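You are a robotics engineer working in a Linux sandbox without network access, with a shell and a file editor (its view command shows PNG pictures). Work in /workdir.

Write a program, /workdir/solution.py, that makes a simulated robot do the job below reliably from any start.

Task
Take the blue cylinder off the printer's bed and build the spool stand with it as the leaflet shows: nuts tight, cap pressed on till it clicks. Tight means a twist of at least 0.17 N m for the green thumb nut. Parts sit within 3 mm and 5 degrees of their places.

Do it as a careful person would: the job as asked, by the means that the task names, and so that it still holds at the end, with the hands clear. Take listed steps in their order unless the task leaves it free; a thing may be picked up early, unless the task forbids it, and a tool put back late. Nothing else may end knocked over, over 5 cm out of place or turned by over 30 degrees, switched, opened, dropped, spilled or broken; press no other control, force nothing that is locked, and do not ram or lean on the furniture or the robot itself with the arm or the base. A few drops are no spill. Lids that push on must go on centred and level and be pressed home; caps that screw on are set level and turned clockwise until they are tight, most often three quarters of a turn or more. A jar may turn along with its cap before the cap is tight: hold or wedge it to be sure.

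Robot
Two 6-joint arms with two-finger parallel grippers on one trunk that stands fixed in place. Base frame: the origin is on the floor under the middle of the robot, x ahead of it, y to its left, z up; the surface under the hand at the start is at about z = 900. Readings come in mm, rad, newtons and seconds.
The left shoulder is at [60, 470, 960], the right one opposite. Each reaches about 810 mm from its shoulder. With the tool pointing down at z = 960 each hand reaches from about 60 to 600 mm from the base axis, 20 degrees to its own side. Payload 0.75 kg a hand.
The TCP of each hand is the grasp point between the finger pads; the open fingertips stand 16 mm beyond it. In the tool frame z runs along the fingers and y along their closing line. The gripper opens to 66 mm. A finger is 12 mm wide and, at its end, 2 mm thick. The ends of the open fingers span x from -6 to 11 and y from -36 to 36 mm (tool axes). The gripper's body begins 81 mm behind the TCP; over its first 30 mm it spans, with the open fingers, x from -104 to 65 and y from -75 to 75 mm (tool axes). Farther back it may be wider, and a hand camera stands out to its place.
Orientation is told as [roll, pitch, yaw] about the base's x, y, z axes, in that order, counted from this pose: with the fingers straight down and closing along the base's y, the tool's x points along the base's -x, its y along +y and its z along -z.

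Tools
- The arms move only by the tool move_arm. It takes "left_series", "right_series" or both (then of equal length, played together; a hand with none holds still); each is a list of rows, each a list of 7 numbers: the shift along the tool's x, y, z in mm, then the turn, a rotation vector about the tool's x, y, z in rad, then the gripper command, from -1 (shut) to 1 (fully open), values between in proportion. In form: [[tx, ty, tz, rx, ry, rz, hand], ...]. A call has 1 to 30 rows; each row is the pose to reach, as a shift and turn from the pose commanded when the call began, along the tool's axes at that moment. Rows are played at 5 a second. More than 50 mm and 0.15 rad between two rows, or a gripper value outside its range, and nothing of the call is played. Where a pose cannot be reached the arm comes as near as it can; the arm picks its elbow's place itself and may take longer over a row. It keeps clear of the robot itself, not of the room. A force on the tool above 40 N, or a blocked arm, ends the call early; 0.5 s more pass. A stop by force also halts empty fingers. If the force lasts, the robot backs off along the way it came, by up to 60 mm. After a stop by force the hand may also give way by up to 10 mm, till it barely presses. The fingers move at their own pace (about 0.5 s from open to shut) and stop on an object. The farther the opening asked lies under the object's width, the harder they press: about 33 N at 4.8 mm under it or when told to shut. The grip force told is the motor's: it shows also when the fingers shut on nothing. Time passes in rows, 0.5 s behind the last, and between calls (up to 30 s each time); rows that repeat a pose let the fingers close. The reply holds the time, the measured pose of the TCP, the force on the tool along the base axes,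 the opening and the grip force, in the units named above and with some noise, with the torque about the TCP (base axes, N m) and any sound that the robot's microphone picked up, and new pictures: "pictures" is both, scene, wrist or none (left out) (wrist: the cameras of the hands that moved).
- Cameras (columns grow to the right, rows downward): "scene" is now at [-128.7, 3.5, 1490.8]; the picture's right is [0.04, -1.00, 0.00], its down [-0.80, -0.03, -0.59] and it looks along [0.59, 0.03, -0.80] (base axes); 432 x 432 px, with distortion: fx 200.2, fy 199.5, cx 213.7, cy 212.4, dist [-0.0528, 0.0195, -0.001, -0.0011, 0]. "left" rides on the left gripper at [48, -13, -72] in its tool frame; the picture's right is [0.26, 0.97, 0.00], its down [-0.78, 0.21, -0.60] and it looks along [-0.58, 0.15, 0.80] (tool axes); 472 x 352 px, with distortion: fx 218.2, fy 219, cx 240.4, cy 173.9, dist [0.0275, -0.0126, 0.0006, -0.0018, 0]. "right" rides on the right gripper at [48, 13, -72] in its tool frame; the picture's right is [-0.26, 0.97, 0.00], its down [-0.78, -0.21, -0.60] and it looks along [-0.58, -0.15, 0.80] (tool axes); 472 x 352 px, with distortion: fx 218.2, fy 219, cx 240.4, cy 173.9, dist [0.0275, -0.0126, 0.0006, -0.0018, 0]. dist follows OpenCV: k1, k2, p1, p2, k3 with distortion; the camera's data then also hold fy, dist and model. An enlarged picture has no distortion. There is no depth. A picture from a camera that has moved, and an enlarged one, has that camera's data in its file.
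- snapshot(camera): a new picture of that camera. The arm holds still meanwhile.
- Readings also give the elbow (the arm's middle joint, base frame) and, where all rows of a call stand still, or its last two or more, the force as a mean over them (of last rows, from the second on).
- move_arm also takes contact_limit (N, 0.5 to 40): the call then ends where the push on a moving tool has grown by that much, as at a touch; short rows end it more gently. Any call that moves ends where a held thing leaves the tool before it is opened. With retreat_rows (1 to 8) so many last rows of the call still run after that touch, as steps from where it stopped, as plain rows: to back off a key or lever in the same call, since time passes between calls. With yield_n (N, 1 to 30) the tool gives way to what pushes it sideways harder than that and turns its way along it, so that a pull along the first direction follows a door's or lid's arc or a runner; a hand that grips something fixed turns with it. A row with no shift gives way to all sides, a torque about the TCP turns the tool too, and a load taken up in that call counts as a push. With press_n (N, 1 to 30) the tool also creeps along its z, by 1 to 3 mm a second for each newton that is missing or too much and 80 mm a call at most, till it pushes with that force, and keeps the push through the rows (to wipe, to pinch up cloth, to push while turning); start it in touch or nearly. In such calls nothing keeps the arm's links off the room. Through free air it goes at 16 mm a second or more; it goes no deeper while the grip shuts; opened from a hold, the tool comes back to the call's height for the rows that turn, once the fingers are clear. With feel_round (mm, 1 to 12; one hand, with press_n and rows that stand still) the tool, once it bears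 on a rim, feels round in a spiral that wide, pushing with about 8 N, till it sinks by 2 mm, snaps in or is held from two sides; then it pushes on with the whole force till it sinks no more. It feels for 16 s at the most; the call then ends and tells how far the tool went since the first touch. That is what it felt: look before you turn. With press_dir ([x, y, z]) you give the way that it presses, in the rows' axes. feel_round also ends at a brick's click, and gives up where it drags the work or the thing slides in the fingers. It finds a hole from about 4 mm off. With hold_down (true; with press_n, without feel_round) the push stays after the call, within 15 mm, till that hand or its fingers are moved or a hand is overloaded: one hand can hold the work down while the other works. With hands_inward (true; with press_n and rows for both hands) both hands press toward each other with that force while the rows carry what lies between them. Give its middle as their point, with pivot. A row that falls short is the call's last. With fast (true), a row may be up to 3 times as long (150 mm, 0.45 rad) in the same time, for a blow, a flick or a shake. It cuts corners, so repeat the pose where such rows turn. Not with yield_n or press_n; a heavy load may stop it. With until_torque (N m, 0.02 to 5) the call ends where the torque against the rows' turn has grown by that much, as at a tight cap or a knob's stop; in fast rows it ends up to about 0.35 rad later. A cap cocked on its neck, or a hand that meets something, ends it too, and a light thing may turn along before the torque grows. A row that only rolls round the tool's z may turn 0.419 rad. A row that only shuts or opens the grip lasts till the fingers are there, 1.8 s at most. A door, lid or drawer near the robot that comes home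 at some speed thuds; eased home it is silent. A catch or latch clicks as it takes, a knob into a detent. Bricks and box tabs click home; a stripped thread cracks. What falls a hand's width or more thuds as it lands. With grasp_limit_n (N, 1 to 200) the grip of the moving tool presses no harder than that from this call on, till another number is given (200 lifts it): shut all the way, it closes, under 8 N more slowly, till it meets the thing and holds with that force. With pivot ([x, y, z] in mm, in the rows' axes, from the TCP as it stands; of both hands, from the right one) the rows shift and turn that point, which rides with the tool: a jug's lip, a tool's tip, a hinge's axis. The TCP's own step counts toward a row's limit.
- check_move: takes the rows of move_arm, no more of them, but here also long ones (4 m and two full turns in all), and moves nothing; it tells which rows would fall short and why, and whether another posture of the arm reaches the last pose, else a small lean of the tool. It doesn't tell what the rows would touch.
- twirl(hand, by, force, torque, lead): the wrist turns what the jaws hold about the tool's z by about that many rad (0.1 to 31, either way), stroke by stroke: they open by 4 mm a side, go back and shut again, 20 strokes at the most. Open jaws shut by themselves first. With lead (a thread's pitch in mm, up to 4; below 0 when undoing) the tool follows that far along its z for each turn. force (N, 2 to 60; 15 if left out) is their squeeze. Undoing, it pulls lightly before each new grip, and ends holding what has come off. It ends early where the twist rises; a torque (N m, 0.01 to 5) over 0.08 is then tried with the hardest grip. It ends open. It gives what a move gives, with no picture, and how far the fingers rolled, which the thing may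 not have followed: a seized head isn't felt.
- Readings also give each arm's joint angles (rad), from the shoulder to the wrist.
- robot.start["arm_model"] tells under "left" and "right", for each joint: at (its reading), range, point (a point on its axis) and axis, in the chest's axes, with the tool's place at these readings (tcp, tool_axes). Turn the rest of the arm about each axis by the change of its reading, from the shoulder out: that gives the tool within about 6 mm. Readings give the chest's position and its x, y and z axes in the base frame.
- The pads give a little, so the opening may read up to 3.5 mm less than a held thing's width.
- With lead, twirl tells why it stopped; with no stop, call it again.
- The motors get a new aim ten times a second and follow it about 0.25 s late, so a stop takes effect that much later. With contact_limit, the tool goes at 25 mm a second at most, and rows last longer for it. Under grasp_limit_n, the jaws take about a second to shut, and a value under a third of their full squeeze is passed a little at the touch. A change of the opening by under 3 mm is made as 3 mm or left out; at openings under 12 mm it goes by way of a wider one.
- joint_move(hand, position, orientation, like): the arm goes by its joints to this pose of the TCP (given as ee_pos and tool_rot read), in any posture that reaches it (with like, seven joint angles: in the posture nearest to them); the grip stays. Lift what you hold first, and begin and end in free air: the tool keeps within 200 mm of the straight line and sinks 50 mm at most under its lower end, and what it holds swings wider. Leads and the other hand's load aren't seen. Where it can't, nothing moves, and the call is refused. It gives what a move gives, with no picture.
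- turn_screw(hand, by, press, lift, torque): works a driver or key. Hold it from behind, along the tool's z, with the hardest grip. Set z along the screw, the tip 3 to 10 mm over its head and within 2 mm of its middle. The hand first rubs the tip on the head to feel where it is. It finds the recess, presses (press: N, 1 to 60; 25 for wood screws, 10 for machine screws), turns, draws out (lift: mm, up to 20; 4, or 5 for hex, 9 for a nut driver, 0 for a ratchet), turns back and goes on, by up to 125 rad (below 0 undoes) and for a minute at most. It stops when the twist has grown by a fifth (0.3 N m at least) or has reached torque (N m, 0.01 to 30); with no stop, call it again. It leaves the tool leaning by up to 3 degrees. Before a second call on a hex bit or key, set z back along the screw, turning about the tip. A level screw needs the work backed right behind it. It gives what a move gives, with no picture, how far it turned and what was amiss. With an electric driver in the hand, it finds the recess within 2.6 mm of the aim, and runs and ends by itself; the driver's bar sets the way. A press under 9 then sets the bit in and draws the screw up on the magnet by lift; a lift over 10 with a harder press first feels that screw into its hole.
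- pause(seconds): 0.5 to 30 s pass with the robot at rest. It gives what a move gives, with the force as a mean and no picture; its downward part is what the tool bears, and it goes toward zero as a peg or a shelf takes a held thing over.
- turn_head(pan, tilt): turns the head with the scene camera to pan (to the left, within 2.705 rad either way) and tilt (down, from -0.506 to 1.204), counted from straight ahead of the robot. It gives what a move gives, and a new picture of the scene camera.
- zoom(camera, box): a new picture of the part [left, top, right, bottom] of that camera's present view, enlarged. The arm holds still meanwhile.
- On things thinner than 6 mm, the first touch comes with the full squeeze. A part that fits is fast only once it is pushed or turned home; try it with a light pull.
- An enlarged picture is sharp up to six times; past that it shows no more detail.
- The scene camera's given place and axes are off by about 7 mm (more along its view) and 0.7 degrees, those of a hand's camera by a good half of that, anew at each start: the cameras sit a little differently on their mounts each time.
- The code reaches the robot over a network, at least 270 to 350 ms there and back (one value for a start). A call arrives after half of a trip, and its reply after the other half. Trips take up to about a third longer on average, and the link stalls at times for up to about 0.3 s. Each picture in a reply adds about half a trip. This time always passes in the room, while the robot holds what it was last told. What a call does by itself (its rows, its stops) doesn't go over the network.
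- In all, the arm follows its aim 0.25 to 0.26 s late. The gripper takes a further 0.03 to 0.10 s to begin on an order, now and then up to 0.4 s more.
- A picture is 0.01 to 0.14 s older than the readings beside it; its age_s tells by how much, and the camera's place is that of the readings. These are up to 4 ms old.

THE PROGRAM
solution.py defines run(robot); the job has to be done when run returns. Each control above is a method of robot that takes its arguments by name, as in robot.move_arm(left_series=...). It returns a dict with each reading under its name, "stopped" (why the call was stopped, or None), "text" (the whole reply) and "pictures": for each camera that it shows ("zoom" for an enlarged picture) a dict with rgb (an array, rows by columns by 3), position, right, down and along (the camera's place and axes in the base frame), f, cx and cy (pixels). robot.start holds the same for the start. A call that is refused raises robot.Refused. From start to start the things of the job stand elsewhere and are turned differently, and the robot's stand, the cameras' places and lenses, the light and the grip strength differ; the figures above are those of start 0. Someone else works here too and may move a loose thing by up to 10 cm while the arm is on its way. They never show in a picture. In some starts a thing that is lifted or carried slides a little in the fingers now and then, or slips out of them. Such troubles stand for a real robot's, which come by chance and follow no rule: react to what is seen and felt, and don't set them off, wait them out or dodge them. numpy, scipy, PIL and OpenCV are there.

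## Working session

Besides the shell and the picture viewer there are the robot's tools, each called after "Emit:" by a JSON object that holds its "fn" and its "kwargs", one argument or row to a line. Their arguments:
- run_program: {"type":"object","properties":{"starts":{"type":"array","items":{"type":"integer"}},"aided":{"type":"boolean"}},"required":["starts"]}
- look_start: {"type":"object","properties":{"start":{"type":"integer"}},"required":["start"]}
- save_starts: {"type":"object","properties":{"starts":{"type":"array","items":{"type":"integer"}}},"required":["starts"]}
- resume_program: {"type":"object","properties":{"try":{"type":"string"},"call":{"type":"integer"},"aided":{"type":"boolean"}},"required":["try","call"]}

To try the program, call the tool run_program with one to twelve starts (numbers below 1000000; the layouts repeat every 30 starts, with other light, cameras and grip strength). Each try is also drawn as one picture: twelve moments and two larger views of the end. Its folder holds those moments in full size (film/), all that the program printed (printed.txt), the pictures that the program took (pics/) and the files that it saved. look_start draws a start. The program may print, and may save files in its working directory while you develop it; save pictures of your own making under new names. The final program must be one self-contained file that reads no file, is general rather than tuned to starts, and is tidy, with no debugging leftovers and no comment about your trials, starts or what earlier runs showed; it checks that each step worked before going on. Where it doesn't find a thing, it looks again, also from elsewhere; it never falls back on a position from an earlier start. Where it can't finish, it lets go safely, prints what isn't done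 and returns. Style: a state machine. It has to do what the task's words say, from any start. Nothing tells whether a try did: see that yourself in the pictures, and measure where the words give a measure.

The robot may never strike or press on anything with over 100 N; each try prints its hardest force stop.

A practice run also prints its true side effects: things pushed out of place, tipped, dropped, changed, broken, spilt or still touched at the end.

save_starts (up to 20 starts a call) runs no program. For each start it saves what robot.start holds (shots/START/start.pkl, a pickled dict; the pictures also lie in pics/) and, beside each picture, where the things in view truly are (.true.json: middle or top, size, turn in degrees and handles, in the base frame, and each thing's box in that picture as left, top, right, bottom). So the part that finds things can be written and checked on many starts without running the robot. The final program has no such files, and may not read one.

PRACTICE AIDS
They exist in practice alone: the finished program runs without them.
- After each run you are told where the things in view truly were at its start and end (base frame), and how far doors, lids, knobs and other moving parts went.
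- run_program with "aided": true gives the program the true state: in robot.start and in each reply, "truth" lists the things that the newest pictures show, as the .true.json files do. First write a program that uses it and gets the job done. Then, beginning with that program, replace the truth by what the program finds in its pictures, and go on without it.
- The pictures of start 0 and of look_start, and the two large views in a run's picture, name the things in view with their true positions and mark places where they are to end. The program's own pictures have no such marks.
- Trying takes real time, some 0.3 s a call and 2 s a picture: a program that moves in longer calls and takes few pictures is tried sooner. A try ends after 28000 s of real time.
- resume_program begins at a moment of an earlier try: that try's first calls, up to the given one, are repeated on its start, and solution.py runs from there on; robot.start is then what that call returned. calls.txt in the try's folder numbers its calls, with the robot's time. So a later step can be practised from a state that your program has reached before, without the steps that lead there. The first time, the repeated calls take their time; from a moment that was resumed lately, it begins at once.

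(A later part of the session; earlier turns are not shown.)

```bash
cd /workdir && cat src/70_job.py
```

```text
# ---------------------------------------------------------------- the job

@dataclass
class Step:
    """One picture of the leaflet. Heights are those of the part's underside over the bench.

    The part comes down from the top, meets the guide at the entry, slides down to where it lands,
    and is turned or pressed from there to its seat.
    """
    words: str
    kind: str
    guide: str
    top: float
    entry: float
    lands: float
    seat: float
    play: float
    x: float = 0.0
    part: str = None
    loose_gap: float = None
    setbacks: int = 0
    placed: bool = False
    done: bool = False

    @property
    def rise(self):
        return self.top + ARRIVAL - self.lands


SHAFT_TOP, HOVER, ARRIVAL = PLATE_TOP + CYLINDER_HEIGHT, 5.0, 14.0
NUT_SEAT, NUT_ROOM, THREAD_LEAD = PLATE_TOP + POST_HEIGHT, WIDTH["nut"] + 13, 1 / (2 * np.pi)
TIGHT_TWIST, SLIP_TWIST_PER_NEWTON, CAP_TRAVEL = 0.17, 0.011, 1.3
IN_HAND = np.array([0.6, 0.6, 0.6, 0.015, 0.015, 0.015])
SLID = np.array([5, 1, 5, 0.05, 0.14, 0.05])
LANDED = np.array([1.5, 1.5, 3, 0.02, 0.02, 0.02])
HOLDS = [(x, y, PLATE_TOP) for x in (-76, -45, 45, 76) for y in (-42, 42)]
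CALIBRATION_LOOKS = ((0, 0.45, 250), (-0.9, 0.6, 170), (0, 0.2, 130), (0.9, 0.6, 170), (0, 0.65, 110))
SWINGS = (0.22, -0.22, 0.45, -0.45, 0.72, -0.72, 1.05, -1.05)
TRIES_PER_STEP = 12


class Job:
    """The state machine: each state is a method that returns the next one."""

    def __init__(self, robot):
        self.rig = Rig(robot)
        self.belief, self.arms, self.scout = self.rig.belief, self.rig.arms, Scout(self.rig)
        self.steps = [
            Step("cylinder in the ring", "cylinder", "base", 72, RING_TOP, PLATE_TOP, PLATE_TOP, 1.0),
            Step("clamp on the studs", "clamp", "base", 138, STUD_TOP, PLATE_TOP, PLATE_TOP, 0.6),
            Step("first nut tight", "nut", "base", 76, STUD_TOP, 52, NUT_SEAT, 0.6, -STUD_X),
            Step("second nut tight", "nut", "base", 76, STUD_TOP, 52, NUT_SEAT, 0.6, STUD_X),
            Step("bearing on the shaft", "bearing", "cylinder", SHAFT_TOP + HOVER, SHAFT_TOP, 64, 64, 1.0),
            Step("platter on the shaft", "platter", "cylinder", SHAFT_TOP + HOVER, SHAFT_TOP, 76, 76, 0.8),
            Step("cap pressed on", "cap", "cylinder", SHAFT_TOP + HOVER, SHAFT_TOP, 137.5, 135.5, 0.8)]
        self.step, self.arm, self.plan, self.heading = self.steps[0], self.arms["right"], None, 0
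        self.uncalibrated, self.source = list(self.arms.values()), np.eye(4)

    def run(self):
        state = self.survey
        while state:
            try:
                state = state()
            except Setback as setback:
                print(f"{self.step.words}: {setback}")
                self.step.setbacks += 1
                state = self.recover
            if state and self.step.setbacks >= TRIES_PER_STEP:
                state = self.finish

    # ---- states

    def survey(self):
        for arm in self.arms.values():
            arm.swing_to_rest()
        self.rig.face_table()
        self.scout.glance(["leaflet", "printer", "base", "platter", "clamp", "bearing", "cap", "nut a", "nut b",
                           "cylinder"])
        return self.choose

    def choose(self):
        """Picks the first step of the leaflet that is not done, with the part, arm and grip for it."""
        if all(step.done for step in self.steps):
            return self.finish
        if not self.arm.held:
            self.step = next(step for step in self.steps if not step.done)
        step, self.rig.whim = self.step, max(self.step.setbacks - 1, 0)
        if self.missing():
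            return self.search
        if self.uncalibrated:
            return self.calibrate
        if self.arm.held:
            return self.bring
        if step.placed:
            return self.check
        self.plan = min(self.transfer(part, self.belief.pose(part)) for part in self.parts())
        if self.plan.cost == np.inf:
            self.plan = min(self.relay(part) for part in self.parts())
        if self.plan.cost == np.inf:
            self.belief.forget(self.parts()[0])
            raise Setback("no arm can get at the part")
        self.use(self.plan.side)
        return self.take

    def search(self):
        name = self.missing()
        if self.scout.find(name):
            return self.choose
        print(f"The {kind_of(name)} is nowhere to be seen.")
        return self.finish

    def calibrate(self):
        """Looks at the base from several sides, which tells the errors of an arm's joints and camera."""
        arm = self.use(self.uncalibrated[0].side)
        for look in CALIBRATION_LOOKS:
            if self.scout.approach(arm, self.belief.place("base"), *look) \
                    and not self.belief.see(self.rig.views([arm.camera], ["base"]), "base"):
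                arm.rest()
                self.see_stand(self.rig.views([SCENE], ["base"]))
        self.uncalibrated.pop(0)
        return self.choose

    def take(self):
        """Goes at the part with two looks on the way, grips it and lifts it."""
        arm, plan, belief, part = self.arm, self.plan, self.belief, self.plan.part
        planned = plan.tool(belief.pose(part))
        arm.grip = jaw_room(part)
        arm.move(arm.solve(way_in(planned)))
        for distance in (22, 0):
            belief.loosen(part, NUDGED)
            seen = belief.see(self.rig.views([arm.camera], [part], 16), part, 3 * NUDGED) \
                or self.scout.find_nearby(part, [arm.camera, SCENE])
            if not seen or (apart(planned, grasp := plan.tool(belief.pose(part))) > (14, 0.2)).any():
                raise Setback("the part is no longer where it was")
            arm.glide(backed(grasp, distance), push=None if distance else 0)
        arm.settle(grasp, 1.5, 2.5, 2)
        arm.open_to(0)
        self.step.part = arm.held = part
        self.source, self.rig.clicked, self.step.loose_gap = belief.pose(part), False, None
        belief.loosen(part, NUDGED)
        belief.attach(part, arm.side)
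        if not self.holds():
            raise Setback("the fingers did not close on the part")
        for pose in way_out(arm.pose):
            arm.glide(pose)
        belief.loosen(part, 2 * IN_HAND)
        self.see_load(self.rig.views([arm.camera], [part]))
        return self.bring

    def bring(self):
        """Carries the part to the top of its guide."""
        arm, step = self.arm, self.step
        room = Room(self.rig, arm.side, ignore=[arm.held])
        ends = [arm.holding(pose) for pose in headings(arm.side, arm.held, self.seat(step.lands))]
        self.lift_off()
        _, self.heading = room.best([(end, raised(end, step.rise)) for end in ends], arm.opening + 8)
        if self.heading is None:
            return self.set_aside
        arm.move(arm.solve(self.carrying(step.top + ARRIVAL)))
        return self.fit

    def fit(self):
        """Lines the part up with its guide, lowers it and lets it go."""
        arm, step = self.arm, self.step
        if step.top > step.entry + HOVER:
            self.line_up(step.top, 2.0)
            arm.glide(self.carrying(step.entry + HOVER + 2))
        self.line_up(step.entry + HOVER, step.play)
        if self.lower() > max(step.entry - 3, step.lands + 3.5):
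            raise Setback("the part does not go onto its guide")
        self.let_go()
        step.placed = True
        return self.check

    def check(self):
        """Measures whether the part has come to lie where it should."""
        step, belief, part = self.step, self.belief, self.step.part
        if self.arm.resting:
            self.scout.approach(self.arm, self.seat(step.lands)[:3, 3], 0, 0.5, 130)
        views = self.rig.views([SCENE, self.arm.camera], self.stand() + [part])
        if part == "clamp":
            belief.put("cylinder", "base", frame(UP * PLATE_TOP), (0.7, 0.7, 0.2, 0.003, 0.003, 0.003))
        self.see_stand(views)
        left_at = belief.relative(part, "base")[0]
        belief.put(part, "base", inverse(belief.pose("base")) @ self.seat(step.lands), LANDED)
        if not belief.see(views, part, 2 * LANDED, [left_at]):
            step.placed = False
            belief.forget(part)
            raise Setback("the part is not on the stand")
        if self.off_axis() > 3.5 or self.height() > step.lands + 3 or tilt_of(belief.pose(part)) > 0.06:
            step.placed = False
            belief.attach(part, None)
            raise Setback("the part has not gone down to its place")
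        if step.lands > step.seat:
            return self.steady if step.kind == "nut" else self.press
        belief.pin(part, step.guide, self.seat(step.seat), (2 * step.play, 2 * step.play, 0.2, 0.003, 0.003))
        step.done = True
        return self.choose

    def steady(self):
        """Brings one hand to the nut, while the other holds the base down so that it cannot turn along."""
        self.plan = plan_stroke(self.rig, self.step.part, self.seat(NUT_SEAT + 2))
        if self.plan.cost == np.inf:
            raise Setback("no arm has room to turn the nut")
        arm, helper = self.arms[self.plan.side], self.arms[OTHER[self.plan.side]]
        postures = [arm.solve(self.at_nut(turn)) for turn in np.linspace(0, self.plan.sweep, 7)]
        hold = plan_press(self.rig, helper.side, "base", HOLDS, postures=postures)
        if hold.cost < np.inf:
            touch = hold.tool(self.belief.pose("base"))
            helper.grip = 0
            helper.move(helper.solve(raised(touch, 35)))
            helper.glide(raised(touch, 4))
            helper.glide(touch, pace=4, push=12)
        else:
            helper.rest()
        self.arm, arm.grip = arm, NUT_ROOM
        arm.move(arm.solve(backed(self.at_nut(self.plan.sweep / 2), 40)))
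        self.see_nut()
        arm.glide(self.at_nut(self.plan.sweep / 2))
        self.stroke_back()
        return self.spin

    def spin(self):
        """Runs the nut down its stud in long strokes until it is just short of its seat."""
        gap, advance = self.see_nut()[0], self.plan.sweep * THREAD_LEAD
        while (strokes := int(min(gap - 0.5, 1.9) / advance)) > 0:
            for _ in range(strokes):
                self.stroke(0, self.plan.sweep, 0)
                self.stroke_back()
            expected, gap = gap - strokes * advance, self.see_nut()[0]
            if gap > expected + 1.2:
                raise Setback("the nut does not run down its stud")
            gap = (gap + expected) / 2
        return self.tighten

    def tighten(self):
        """Turns on in short strokes until the nut sinks no more and its ribs stand still under the slipping pads.

        A stroke moves a free nut on by some ribs and a half, and the next one meets the ribs as they were left.
        The twist is read against a stroke with open jaws. Where the joints' friction hides it, or the ribs
        still creep, further slipping strokes have to prove it.
        """
        sweep = RIB * (np.clip(self.plan.sweep // RIB, 2, 4) - 0.5)
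        twists, ribs, gaps, stalls = [], [], [], 0
        for jaws, start in zip([NUT_ROOM] + [0] * 24, itertools.cycle((0, RIB / 2))):
            self.stroke(start, sweep, jaws)
            twists.append(self.twist())
            slip_twist = SLIP_TWIST_PER_NEWTON * self.arm.reading("gripper_force")
            self.stroke_back(RIB / 2 - start)
            for series, value in zip((gaps, ribs), self.see_nut()):
                series.append(value)
            sinking = len(gaps) < 6 or -np.polyfit(range(6), gaps[-6:], 1)[0] > 0.45 * sweep * THREAD_LEAD
            stalls = 0 if sinking else stalls + 1
            still = len(list(itertools.takewhile(lambda turn: abs(wrapped(turn, RIB)) < RIB / 6, np.diff(ribs[::-1]))))
            twist = max((max(twists[-5:]) - twists[0]) * (still > 2), slip_twist * (still > 3 or stalls > 4))
            if stalls and twist > TIGHT_TWIST and np.mean(gaps[-3:]) < 1.3:
                break
        else:
            raise Setback("the nut does not get tight")
        self.step.done = True
        self.stroke_back(self.plan.sweep / 2)
        for arm in self.arms.values():
            if not arm.resting:
                arm.back_off()
        self.scout.clear_view()
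        return self.choose

    def press(self):
        """Presses on the cap with the shut fingertips; where it cocks instead of clicking, nearer to its high side."""
        step, belief = self.step, self.belief
        self.plan = min(plan_press(self.rig, side, step.part, [UP * CAP_HEIGHT], [step.part, "cylinder", OTHER[side]])
                        for side in SIDES)
        if self.plan.cost == np.inf:
            raise Setback("no arm can get at the cap")
        arm = self.use(self.plan.side)
        arm.grip = FULL_OPENING
        arm.move(arm.solve(raised(self.plan.tool(belief.pose(step.part)), 35)))
        gap = self.see_cap()
        if step.loose_gap is None:
            step.loose_gap = CAP_TRAVEL if self.rig.clicked else gap
        touch = self.plan.tool(belief.pose(step.part))
        for _ in range(4):
            arm.glide(raised(touch, 7), jaws=0)
            arm.settle(raised(touch, 6), 1.0)
            self.bear_down(touch)
            if self.rig.clicked:
                break
            arm.glide(raised(touch, 7))
            touch = frame(np.clip(-30 * belief.pose(step.part)[:3, 2], (-3, -3, 0), (3, 3, 0))) @ touch
        arm.glide(raised(touch, 35))
        arm.open_to(FULL_OPENING)
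        return self.inspect

    def inspect(self):
        """Measures whether the cap sits home; one that has clicked without going down is taken off again."""
        step, gap = self.step, self.see_cap()
        if not self.rig.clicked:
            raise Setback("the cap has not clicked")
        if step.loose_gap - gap < 0.4 * CAP_TRAVEL or tilt_of(self.belief.pose(step.part)) > 0.07:
            step.placed = False
            self.belief.attach(step.part, None)
            raise Setback("the cap does not sit home")
        step.done = True
        return self.choose

    def set_aside(self):
        """Puts the part down on the bench, if it can be done so that an arm can take it from there to the stand."""
        arm, part = self.arm, self.arm.held
        self.lift_off()
        neatly = ([arm.holding(pose) for pose in headings(arm.side, part, layover)]
                  for layover in self.layovers(part, self.source))
        anyhow = ([arm.grounded(tool_pose(spot, heading_to(arm.side, spot), lean)) for lean in LOW_LEANS]
                  for spot in self.scout.bare_spots(40))
        for ends in itertools.chain(neatly, anyhow):
            cost, best = Room(self.rig, arm.side, [part]).best([(end, raised(end, 35)) for end in ends], jaw_room(part))
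            if cost < AWKWARD:
                break
        else:
            raise Setback("there is no place to set the part down")
        arm.move(arm.solve(raised(ends[best], 35)))
        self.see_load(self.rig.views([arm.camera], [part]))
        arm.glide(raised(arm.grounded(ends[best]), -1.5), pace=6, push=0)
        self.let_go()
        self.belief.forget(part)
        self.step.setbacks += 1
        return self.choose

    def recover(self):
        """After a setback: goes on with a part that is still in the hand or grips it anew, or else clears the hand."""
        arm = self.arm
        if SCENE not in self.belief.local:
            return self.survey
        if arm.held and self.holds():
            return self.choose if self.step.setbacks % 3 else self.set_aside
        if arm.held:
            self.step.placed = self.off_axis() < 25
            self.belief.attach(arm.held, None)
            if not self.step.placed:
                self.belief.forget(arm.held)
            arm.held = None
        for arm in (arm, self.arms[OTHER[arm.side]]):
            if not arm.resting:
                arm.open_to(max(arm.opening + 10, arm.grip))
                arm.back_off()
        self.scout.clear_view()
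        return self.choose

    def finish(self):
        """Puts down what is still held, takes the hands away and tells what is not done."""
        for action in [self.set_aside] * bool(self.arm.held) + [arm.rest for arm in self.arms.values()]:
            try:
                action()
            except Setback as setback:
                print(f"Clearing up: {setback}")
        undone = [step.words for step in self.steps if not step.done]
        print("Not done: " + ", ".join(undone) if undone else "The spool stand is built.")

    # ---- parts and places

    def stand(self):
        return ["base"] + [name for name in self.belief.things() if self.belief.parent[name] == "base"]

    def wanted(self):
        """The names of the parts that would do for this step."""
        names = ("nut a", "nut b") if self.step.kind == "nut" else (self.step.kind,)
        return [self.step.part] if self.step.part else [name for name in names if name not in self.stand()]

    def parts(self):
        return [name for name in self.wanted() if name in self.belief.things()]

    def missing(self):
        needed = ["base"] + ["printer"] * (self.step.kind == "cylinder") + self.wanted()[:1] * (not self.parts())
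        return next((name for name in needed if name not in self.belief.things()), None)

    def seat(self, height):
        """The upright pose at this height on the axis of the step's guide."""
        guide = self.belief.pose(self.step.guide)
        place = carry(guide, (self.step.x, 0, TABLE_Z + height - guide[2, 3]))
        return frame(place) @ turned(z=bearing_of(guide[:, 0]))

    def height(self):
        return self.belief.place(self.step.part)[2] - TABLE_Z

    def off_axis(self):
        return length(self.belief.place(self.step.part) - self.seat(self.height())[:3, 3])

    def transfer(self, part, source):
        return plan_transfer(self.rig, part, source, self.seat(self.step.lands), self.step.rise)

    def relay(self, part):
        """A plan for taking a part that cannot go straight to its seat to a layover on the bench."""
        source = self.belief.pose(part)
        if plan_transfer(self.rig, part, source, source, 35).cost == np.inf:
            return Plan()
        plans = (plan_transfer(self.rig, part, source, layover, 35) for layover in self.layovers(part, source))
        return min(itertools.islice((plan for plan in plans if plan.cost < np.inf), 3), default=Plan())

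    def layovers(self, part, source):
        """Poses on the bench, at a part's source or on bare spots, from which an arm can take it to its seat."""
        shape, others = shape_of(part), [name for name in self.belief.things() if name != part]
        spots = [(*carry(source, shape.middle)[:2], TABLE_Z)]
        spots += self.scout.bare_spots(length(shape.skin[:, :2]).max() + 20)
        for tilt, spot in itertools.product((0, ON_SIDE) if ON_SIDE in shape.tilts else (0,), spots):
            for turn in np.arange(8 if tilt else 1 if shape.round else 4) * np.pi / 4:
                pose = frame(spot) @ turned(z=bearing_of(source[:, 0]) + turn) @ shape.lying(tilt)
                if all(self.belief.distance(name, carry(pose, shape.skin)).min() > 5 for name in others) \
                        and self.transfer(part, pose).cost < np.inf:
                    yield pose

    def see_stand(self, views):
        """Measures the stand anew, or finds it again if it has been pushed; gives the parts seen in place."""
        self.belief.loosen("base", NUDGED / 4)
        seen = [name for name in self.stand() if self.belief.see(views, name)]
        if not (seen or self.belief.see(views, "base", 3 * NUDGED) or self.scout.find_nearby("base", [SCENE])):
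            raise Setback("the stand is out of sight")
        return seen

    def see_load(self, views):
        """Whether the views show the part in the hand, which may have slid or swung round between the pads."""
        belief, part, pads = self.belief, self.arm.held, frame(5 * UP)
        belief.loosen(part, IN_HAND)
        return belief.see(views, part, SLID, [pads @ turned(y=y) @ inverse(pads) @ belief.local[part] for y in SWINGS])

    def see_part_and_stand(self):
        views = self.rig.views([self.arm.camera, SCENE], self.stand() + [self.arm.held])
        if not self.see_load(views):
            raise Setback("the part in the hand cannot be made out")
        seen = self.see_stand(views)
        if self.step.kind == "clamp":
            self.steps[0].done = "cylinder" in seen or self.belief.see(views, "cylinder", LANDED) > 0
            if not self.steps[0].done:
                raise Setback("the cylinder no longer stands in its ring")

    def see_cap(self):
        """Measures how far the cap stands over its seat."""
        self.belief.loosen("cap", (1.5, 1.5, 2, 0.06, 0.06, 0))
        self.belief.loosen("base", NUDGED / 2)
        views = self.rig.views([self.arm.camera], self.stand())
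        if not {name: self.belief.see(views, name) for name in self.stand()}["cap"]:
            raise Setback("the cap cannot be made out")
        return self.height() - self.step.seat

    # ---- handling

    def use(self, side):
        """Makes this arm the working one, with the other out of its way."""
        for arm in self.arms.values():
            if arm.side != side:
                arm.rest()
        self.arm = self.arms[side]
        return self.arm

    def holds(self):
        return -4.5 < self.arm.opening - WIDTH[kind_of(self.arm.held)] < 2

    def carrying(self, height):
        """The pose of the tool that holds the part upright on the axis of its seat."""
        return self.arm.holding(headings(self.arm.side, self.arm.held, self.seat(height))[self.heading])

    def line_up(self, height, play):
        arm = self.arm
        for _ in range(3):
            self.see_part_and_stand()
            shift, turn = apart(arm.pose, self.carrying(self.height()))
            if shift > 25 or turn > 0.2:
                raise Setback("the part and the stand are far out of line")
            arm.settle(self.carrying(height), play)
            if shift < 3 + play and turn < 0.04:
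                break

    def lower(self):
        """Lowers the part in stages, circling under a light push where it catches; gives the height it gets to."""
        arm, step = self.arm, self.step
        first, last = step.entry - 7, step.lands + (2 if step.kind == "cap" else -2)
        stages = [step.entry + HOVER, *np.linspace(first, last, 1 + int(np.ceil((first - last) / 12)))]
        for above, below in zip(stages, stages[1:]):
            goal, through = self.carrying(below), max(below + 4, step.lands + 2.5)
            arm.glide(goal, self.carrying(above), pace=5, push=0)
            for radius in (0.8, 1.6, 2.6):
                if self.height() > through:
                    ring = [frame(shift) @ goal for shift in circle(radius, 0, 10)]
                    arm.follow([arm.solve(pose) for pose in ring + ring[:1] + [goal]], push=0)
            if self.height() > through:
                arm.glide(self.carrying(self.height()), push=0)
                break
        return self.height()

    def lift_off(self):
        """Draws the part in the hand straight up off its guide, if it is on it."""
        if self.off_axis() < 25 and self.height() < self.step.top:
            self.arm.glide(raised(self.arm.pose, self.step.top - self.height()))

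    def let_go(self):
        arm = self.arm
        self.belief.attach(arm.held, None)
        arm.held = None
        arm.open_to(arm.opening + 13)
        arm.back_off()

    def bear_down(self, touch):
        """Pushes straight down on the cap, harder and harder, until it cocks or has clicked and is pressed home."""
        arm, goal = self.arm, touch
        for force in (2, 7, 11, 15, 19, 22):
            arm.glide(goal, pace=4, push=force)
            if self.rig.clicked and force >= 15 or arm.reading("ft_force")[2] > 28:
                return
            self.see_cap()
            if tilt_of(self.belief.pose("cap")) > 0.1:
                return
            drift = (arm.pose - touch)[:2, 3]
            goal = frame((*(goal[:2, 3] - 0.6 * drift), arm.pose[2, 3] - 1), touch[:3, :3])

    def at_nut(self, turn):
        return self.plan.tool(self.belief.pose(self.step.part), turn)

    def stroke(self, start, sweep, jaws):
        """Sets the jaws and swings the hand clockwise about the nut's axis."""
        arm = self.arm
        arm.settle(self.at_nut(start), 2.2, 2.5, 2)
        turns = start + np.linspace(0, sweep, 2 + int(sweep / 0.135))[1:]
        arm.follow([arm.solve(self.at_nut(turn)) for turn in turns], push=0 if jaws else 1.5, jaws=jaws)
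        if arm.opening < WIDTH["nut"] - 5:
            raise Setback("the fingers have lost the nut")

    def stroke_back(self, to=0.0):
        arm, middle = self.arm, self.plan.sweep / 2
        now = middle + wrapped(bearing_of(self.at_nut(middle)[:, 1]) - bearing_of(arm.pose[:, 1]))
        turns = np.linspace(now, to, 2 + int(abs(now - to) / 0.24))[1:]
        arm.follow([arm.solve(self.at_nut(turn)) for turn in turns], jaws=NUT_ROOM, fast=True)

    def twist(self):
        """The torque on the hand about the nut's axis in N m, with the friction of the joints in it."""
        arm = self.arm
        lever = (arm.pose[:3, 3] - self.belief.place(self.step.part)) / 1000
        return (arm.reading("wrist_torque") + np.cross(lever, arm.reading("ft_force")))[2]

    def see_nut(self):
        """Measures how far the nut still stands over its seat, and how its ribs are turned on the base."""
        belief, nut = self.belief, self.step.part
        belief.loosen("base", NUDGED / 2)
        belief.loosen(nut, (0.1, 0.1, 1, 0.005, 0.005, 0))
        views = list(filter(None, [self.rig.view(self.arm.camera, carry(belief.pose(nut), circle(45, -20, 8)))]))
        belief.see(views, "base")
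        belief.see(views, "clamp")
        if not belief.see(views, nut, LANDED):
            raise Setback("the nut cannot be made out")
        pose = frame(belief.place(nut), belief.pose("base")[:3, :3])
        return self.height() - self.step.seat, rib_angle(views[0], inverse(belief.pose(self.arm.camera)) @ pose)


def run(robot):
    Job(robot).run()
```

```bash
cd /workdir && cat src/40_belief.py && sed -n 649,700p runs/027_start56/trace.txt | cut -c1-170
```

```text
# ---------------------------------------------------------------- what is where

RESTING = np.array([8, 8, 0.2, 0.002, 0.002, 0.08])
ASTRAY = np.array([8, 8, 2.5, 0.07, 0.07, 0.3])
LEANING = circle(0.26, 0, 7)
JOINT_ERROR = (0.02, 0.008, 0.012, 0.05, 0.05, 0.06)
WOBBLE = np.array([0.4, 0.4, 0.5, 0.003, 0.003, 0.003])
FIT_FLOOR = np.diag(np.square([0.1, 0.1, 0.1, 0.002, 0.002, 0.002]))


class Belief:
    """A Kalman filter over a tree of poses: hands, cameras and things, and the joints' zero errors."""

    def __init__(self):
        self.parent, self.local, self.slot = {}, {}, {}
        self.spread = np.zeros((0, 0))
        self.read = {}
        self.zero = {side: np.zeros(6) for side in SIDES}
        for side in SIDES:
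            self.reset(side + " joints", JOINT_ERROR)
            self.put(side, None, np.eye(4), WOBBLE)
            self.put(side + " camera", side, camera_mount(side), (3, 3, 4, 0.006, 0.006, 0.006))

    def reset(self, name, sigma):
        if name not in self.slot:
            self.slot[name] = slice(len(self.spread), len(self.spread) + 6)
            self.spread = np.pad(self.spread, (0, 6))
        self.spread[self.slot[name]] = self.spread[:, self.slot[name]] = 0
        self.loosen(name, sigma)

    def loosen(self, name, sigma):
        """Adds doubt about a pose; that of a thing is given in level axes, or in those of the hand that holds it."""
        axes = np.eye(6)
        if name in self.things():
            about = self.pose(self.parent[name]) if self.parent[name] in SIDES else frame(self.place(name))
            axes = adjoint(inverse(self.pose(name)) @ about)
        self.spread[self.slot[name], self.slot[name]] += axes @ np.diag(np.square(sigma)) @ axes.T

    def put(self, name, parent, local, sigma):
        self.parent[name], self.local[name] = parent, local
        self.reset(name, sigma)

    def forget(self, name):
        self.parent.pop(name, None)
        self.local.pop(name, None)

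    def things(self):
        return [name for name in self.local if kind_of(name) in SHAPES]

    def joints(self, side):
        return self.read[side] + self.zero[side]

    def arm_moved(self, side, reading):
        """Takes a new reading of the joints; what was known of the hand's wobble fades with the way."""
        keep = np.exp(-length(reading - self.read.get(side, reading)) / 0.5)
        self.read[side] = reading
        self.local[side] = blend(np.eye(4), self.local[side], keep)
        self.spread[self.slot[side]] *= keep
        self.spread[:, self.slot[side]] *= keep
        self.loosen(side, WOBBLE * np.sqrt(1 - keep ** 2))

    def pose(self, name):
        if name is None:
            return np.eye(4)
        above = tool_at(name, self.joints(name)) if name in SIDES else self.pose(self.parent[name])
        return above @ self.local[name]

    def place(self, name):
        return self.pose(name)[:3, 3]

    def sensitivity(self, name):
        if name is None:
            return np.zeros((6, len(self.spread)))
        rows = self.sensitivity(self.parent[name])
        rows[:, self.slot[name]] = adjoint(self.pose(name))
        if name in SIDES:
            rows[:, self.slot[name + " joints"]] = joint_twists(name, self.joints(name))
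        return rows

    def relative(self, name, other):
        """A pose in another's frame, and how its twist depends on the filter's errors."""
        pose = self.pose(name)
        slopes = adjoint(inverse(pose)) @ (self.sensitivity(name) - self.sensitivity(other))
        return inverse(self.pose(other)) @ pose, slopes

    def attach(self, name, parent):
        self.local[name], slopes = self.relative(name, parent)
        self.parent[name] = parent
        change = np.eye(len(self.spread))
        change[self.slot[name]] = slopes
        self.spread = change @ self.spread @ change.T

    def correct(self, slopes, misses, noise, gate=np.inf):
        """The Kalman update; it is left out where the misses are beyond the gate."""
        weight = np.linalg.inv(slopes @ self.spread @ slopes.T + noise)
        if misses @ weight @ misses > gate:
            return False
        gain = self.spread @ slopes.T @ weight
        change = gain @ misses
        self.spread = self.spread - gain @ slopes @ self.spread
        self.spread = (self.spread + self.spread.T) / 2
        for name in self.local:
            self.local[name] = self.local[name] @ from_twist(change[self.slot[name]])
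        for side in SIDES:
            self.zero[side] += change[self.slot[side + " joints"]]
        return True

    def others_in(self, view, name, place):
        """The known things that may stand between a view's camera and a place."""
        camera = self.pose(view.camera)
        way = np.linspace(place, camera[:3, 3], 30)
        return [(shape_of(other), inverse(camera) @ self.pose(other)) for other in self.things()
                if other != name and self.distance(other, way).min() < 95]

    def distance(self, name, points):
        local = carry(inverse(self.pose(name)), points)
        return np.min([solid.distance(local) for solid in shape_of(name).bulk], axis=0)

    def match(self, view, name):
        guess, slopes = self.relative(name, view.camera)
        spread = 2 * slopes @ self.spread @ slopes.T + 9 * FIT_FLOOR
        return fit_shape(view, shape_of(name), guess, spread, self.others_in(view, name, self.place(name)))

    def accept(self, view, name, fit):
        """Learns from a fit, if it is a good one and agrees with what is known."""
        on_stud = kind_of(name) == "nut" and self.parent[name] == "base"
        if not fit.good(0.42 if on_stud else 0.6):
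            return False
        guess, slopes = self.relative(name, view.camera)
        values, vectors = np.linalg.eigh(fit.information)
        vectors, roots = vectors[:, values > 1e-4].T, np.sqrt(values[values > 1e-4])
        whiten = roots[:, None] * vectors
        misses = whiten @ to_twist(inverse(guess) @ fit.pose) + vectors @ fit.pull / roots
        return self.correct(whiten @ slopes, misses, np.eye(len(roots)) + whiten @ FIT_FLOOR @ whiten.T, gate=40)

    def see(self, views, name, doubt=None, guesses=()):
        """How well views show a thing where it is expected or, if that fits clearly better, within a wider doubt.

        Other guesses of its pose on its parent are tried as long as no fit is convincing.
        """
        before = copy.deepcopy(self)
        seen = sum(fit.quality for view in views if self.accept(view, name, fit := self.match(view, name)))
        for guess in () if doubt is None else (before.local[name], *guesses):
            doubter = copy.deepcopy(before)
            doubter.local[name] = guess
            doubter.loosen(name, doubt)
            if (better := doubter.see(views, name)) > seen + 0.04:
                vars(self).update(vars(doubter))
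                seen = better
            if seen > 0.7:
                break
        return seen

    def pin(self, name, guide, seat, sigma):
        """Learns that a thing sits upright in a seat that is known from its guide."""
        pose, slopes = self.pose(name), self.relative(name, guide)[1]
        misses = to_twist(inverse(pose) @ frame(seat[:3, 3]) @ turned(z=bearing_of(pose[:, 0])))
        self.correct(slopes[:5], misses[:5], np.diag(np.square(sigma)))

    def taken(self, view, name, pose):
        """Whether another known thing fills the place of a pose, or one of the same kind is in line with it."""
        eye, middle = self.place(view.camera), carry(pose, shape_of(name).middle)
        sight = (middle - eye) / length(middle - eye)
        return any(self.distance(other, middle) < 0 or kind_of(other) == kind_of(name)
                   and length(np.cross(carry(self.pose(other), shape_of(name).middle) - eye, sight)) < 16
                   for other in self.things() if other != name and other != "printer")

    def grounded(self, view, shape, pose, level):
        """A pose, moved along the line of sight until the shape rests on a level or on the base's plate."""
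        sight, lowest = self.place(view.camera) - pose[:3, 3], carry(pose, shape.rims)[:, 2].min()
        lower, higher = (frame(sight * (level + height - lowest) / sight[2]) @ pose for height in (0, PLATE_TOP))
        on_plate = "base" in self.local and self.distance("base", (*higher[:2, 3], TABLE_Z + PLATE_TOP / 2)) < 0
        return higher if on_plate else lower

    def adopt(self, name, guesses, sigma):
        """Puts a thing at that guess (view, pose) where most of its outline is borne out; gives the view or None."""
        found = []
        for view, pose in guesses:
            if not self.taken(view, name, pose):
                self.put(name, None, pose, sigma * (0.3, 0.3, 1, 1, 1, 0.3))
                fit = fit_shape(view, shape_of(name), inverse(self.pose(view.camera)) @ pose,
                                self.spread[self.slot[name], self.slot[name]] + 100 * FIT_FLOOR,
                                self.others_in(view, name, pose[:3, 3]))
                if fit.good() and fit.share > 0.4:
                    found.append((fit.support * min(fit.contrast, 15) ** 0.3, view, pose, fit))
        for _, view, pose, fit in sorted(found, key=lambda entry: -entry[0]):
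            self.put(name, None, pose, sigma * (4, 4, 1, 1, 1, 4))
            if self.accept(view, name, fit):
                return view
        self.forget(name)
        return None

    def discover(self, views, name, region, level=TABLE_Z, astray=False):
        """Whether a thing is found standing in a region or, if it has gone astray, lying or leaning there."""
        shape, hints = shape_of(name), [(view, self.pose(name)) for view in views if name in self.local]
        self.forget(name)

        def guesses(source, *options):
            return [(view, pose) for view in views
                    for pose in source(view, self.pose(view.camera), shape, level, region, *options)]

        upright = guesses(candidates, 4)
        if not astray:
            return bool(self.adopt(name, upright, RESTING))
        top = frame(UP * shape.skin[:, 2].max())
        leaning = ((view, pose @ top @ turned(*lean) @ inverse(top)) for view, pose in upright for lean in LEANING)
        for batch in (hints + upright + guesses(fallen_candidates), leaning):
            batch = [(view, self.grounded(view, shape, pose, level)) for view, pose in batch]
            if best := self.adopt(name, batch, ASTRAY):
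                self.local[name] = self.grounded(best, shape, self.pose(name), level)
                return True
        return False


 339  804.4   see r platter ok q0.89 s0.65 c18 e[-1.2  0.7  0. ] tilt1/0
 340  806.5   go r [ 444.1  -11.7 1016.7] miss[ 0.5 -0.4 -0.4] dq[-1 -1  2  1 -3 -2] F[-7 -8 -1] Tz-0.12 o65.9
 341  808.5   grip r 0 -> 49.0 32.4
 342  810.7   go r [ 445.2  -11.  1051.6] miss[-0.5  0.6 -3.6] dq[ 0  3  5  2 -4  2] F[ -9 -16  -7] Tz0.08 o49.0
 343  810.7   see r platter ok q0.71 s0.67 c23 e[0.1 1.5 0. ] tilt0/0
 343  810.7   see r platter ok q0.72 s0.67 c23 e[0.1 1.5 0. ] tilt0/0
 343  810.7 STATE bring platter on the shaft  real1438
 344  813.3   go r [ 444.7  -10.3 1096. ] miss[ 0.1  0.1 -1.6] dq[ 0  1  4 -2 -2 -2] F[-11 -18  -9] Tz0.05 o49.0
 345  816.6   go r [ 445.6  -13.2 1110.1] miss[1.2 0.7 1.8] dq[ -1   4 -11  -1   3  -2] F[1 1 4] Tz-0.06 o49.0
 345  816.6 STATE fit platter on the shaft  real1447
 347  816.6   see r platter ok q0.85 s0.68 c28 e[-0.4  1.1 -0.4] tilt1/0
 347  816.6   see s platter ok q0.95 s0.33 c18 e[-0.2  0.5 -0.2] tilt0/0
 347  816.6   see r platter ok q0.85 s0.67 c28 e[-0.2  0.5 -0.2] tilt0/0
 347  816.6   see s platter ok q0.95 s0.33 c18 e[-0.2  0.5 -0.2] tilt0/0
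 347  816.6   see r base NO q0.00 s0.00 c0 e[-0.4  0.5  0.4] tilt0/0
 347  816.6   see s base ok q0.86 s0.60 c21 e[-0.2  0.7  0.4] tilt0/0
 347  816.6   see r clamp NO q0.00 s0.00 c0 e[ 0.2  1.3 -0.2] tilt0/0
 347  816.6   see s clamp ok q0.86 s0.55 c17 e[ 0.3  1.3 -0.2] tilt0/0
 347  816.6   see r bearing NO q0.00 s0.00 c0 e[ 0.2  0.6 -0.2] tilt0/0
 347  816.6   see s bearing ok q0.84 s0.74 c21 e[ 0.2  0.7 -0.2] tilt0/0
 347  816.6   see r nut a NO q0.00 s0.00 c0 e[0.6 1.1 0.6] tilt2/0
 347  816.6   see s nut a ok q0.87 s0.87 c16 e[0.6 1.1 0.6] tilt2/0
 347  816.6   see r nut b NO q0.00 s0.00 c0 e[-0.3  1.3  0.8] tilt2/0
 347  816.6   see s nut b ok q0.89 s0.84 c18 e[-0.3  1.3  0.8] tilt2/0
 347  816.6   see r cylinder NO q0.00 s0.00 c0 e[0.5 0.9 0.3] tilt0/0
 347  816.6   see s cylinder NO q0.58 s0.54 c22 e[0.5 0.9 0.3] tilt0/0
 348  819.8   go r [ 445.6  -12.4 1096.1] miss[ 0.8  0.4 -1.6] dq[-1  4 -2  0 -1  4] F[13 15  5] Tz0.01 o49.0
 349  821.0   go r [ 445.6  -12.5 1096.2] miss[-0.3 -0.4 -2.3] dq[-1  0  6  2 -2 -2] F[12 13  3] Tz0.0 o49.0
 350  822.5   go r [ 445.6  -12.5 1084.2] miss[-0.5  0.6  0.8] dq[ 3  1 -4 -5  3  0] F[13 13  4] Tz0.01 o49.0
 351  824.2   go r [ 445.6  -12.5 1072.7] miss[-0.   0.9 -0.7] dq[ 2  2  0 -2 -3 -4] F[11 15  4] Tz0.0 o49.0
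 352  826.0   go r [ 445.7  -12.5 1061.2] miss[-0.5  0.1  1. ] dq[ 1 -1 -1 -1  2  2] F[ 9 10  4] Tz-0.02 o49.0
 353  828.9   go r [ 445.7  -12.6 1049.7] miss[ 0.2 -0.4 -0.5] dq[-1 -1  4  0 -4  0] F[2 1 4] Tz0.05 o49.0
 354  830.3   go r [ 445.7  -12.6 1038.2] miss[-0.5  0.4 -0.7] dq[ 1 -1  5 -2 -6  2] F[2 2 4] Tz0.04 o49.0
 355  831.8   go r [ 445.7  -12.6 1026.7] miss[-0.1  0.2 -0.2] dq[ 0  0  2  0 -2 -1] F[1 1 4] Tz-0.01 o49.0
 356  833.2   go r [ 445.7  -12.6 1015.3] miss[0.6 0.7 1.7] dq[-1  0 -4  3 -1 -7] F[3 4 9] Tz-0.06 o49.0
 356  833.2   lowered 75.7 of 76
 357  834.7   grip r 62.0 -> 61.9 0.1
 358  837.0   go r [ 425.7  -36.7 1054.3] miss[0.4 0.2 0.9] dq[ 0  0 -3 -3  1  2] F[10 11  2] Tz0.02 o61.9
 358  837.0 STATE check platter on the shaft  real1482
 360  837.0   see s base ok q0.84 s0.57 c20 e[-0.4  0.5  0.4] tilt0/0
 360  837.0   see r base ok q1.00 s0.04 c29 e[-0.4  0.5  0.4] tilt0/0
 360  837.0   see s clamp ok q0.80 s0.44 c16 e[ 0.   1.1 -0.2] tilt0/0
 360  837.0   see r clamp NO q0.00 s0.00 c0 e[ 0.   1.1 -0.2] tilt0/0
 360  837.0   see s bearing NO q0.00 s0.00 c0 e[-0.1  0.5 -0.1] tilt0/0
 360  837.0   see r bearing NO q0.00 s0.00 c0 e[-0.1  0.5 -0.1] tilt0/0
 360  837.0   see s nut a ok q0.82 s0.77 c20 e[0.3 0.9 0.6] tilt2/0
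 360  837.0   see r nut a ok q0.65 s0.16 c15 e[0.3 0.9 0.6] tilt2/0
 360  837.0   see s nut b ok q0.92 s0.84 c18 e[-0.6  1.1  0.8] tilt2/0
 360  837.0   see r nut b ok q0.68 s0.17 c26 e[-0.6  1.   0.8] tilt2/0
 360  837.0   see s cylinder NO q0.57 s0.41 c26 e[0.2 0.6 0.3] tilt0/0
 360  837.0   see r cylinder ok q0.84 s0.23 c33 e[0.2 0.6 0.3] tilt0/0
 360  837.0   see s platter ok q0.62 s0.51 c16 e[-0.5  0.6  0.5] tilt1/0
```

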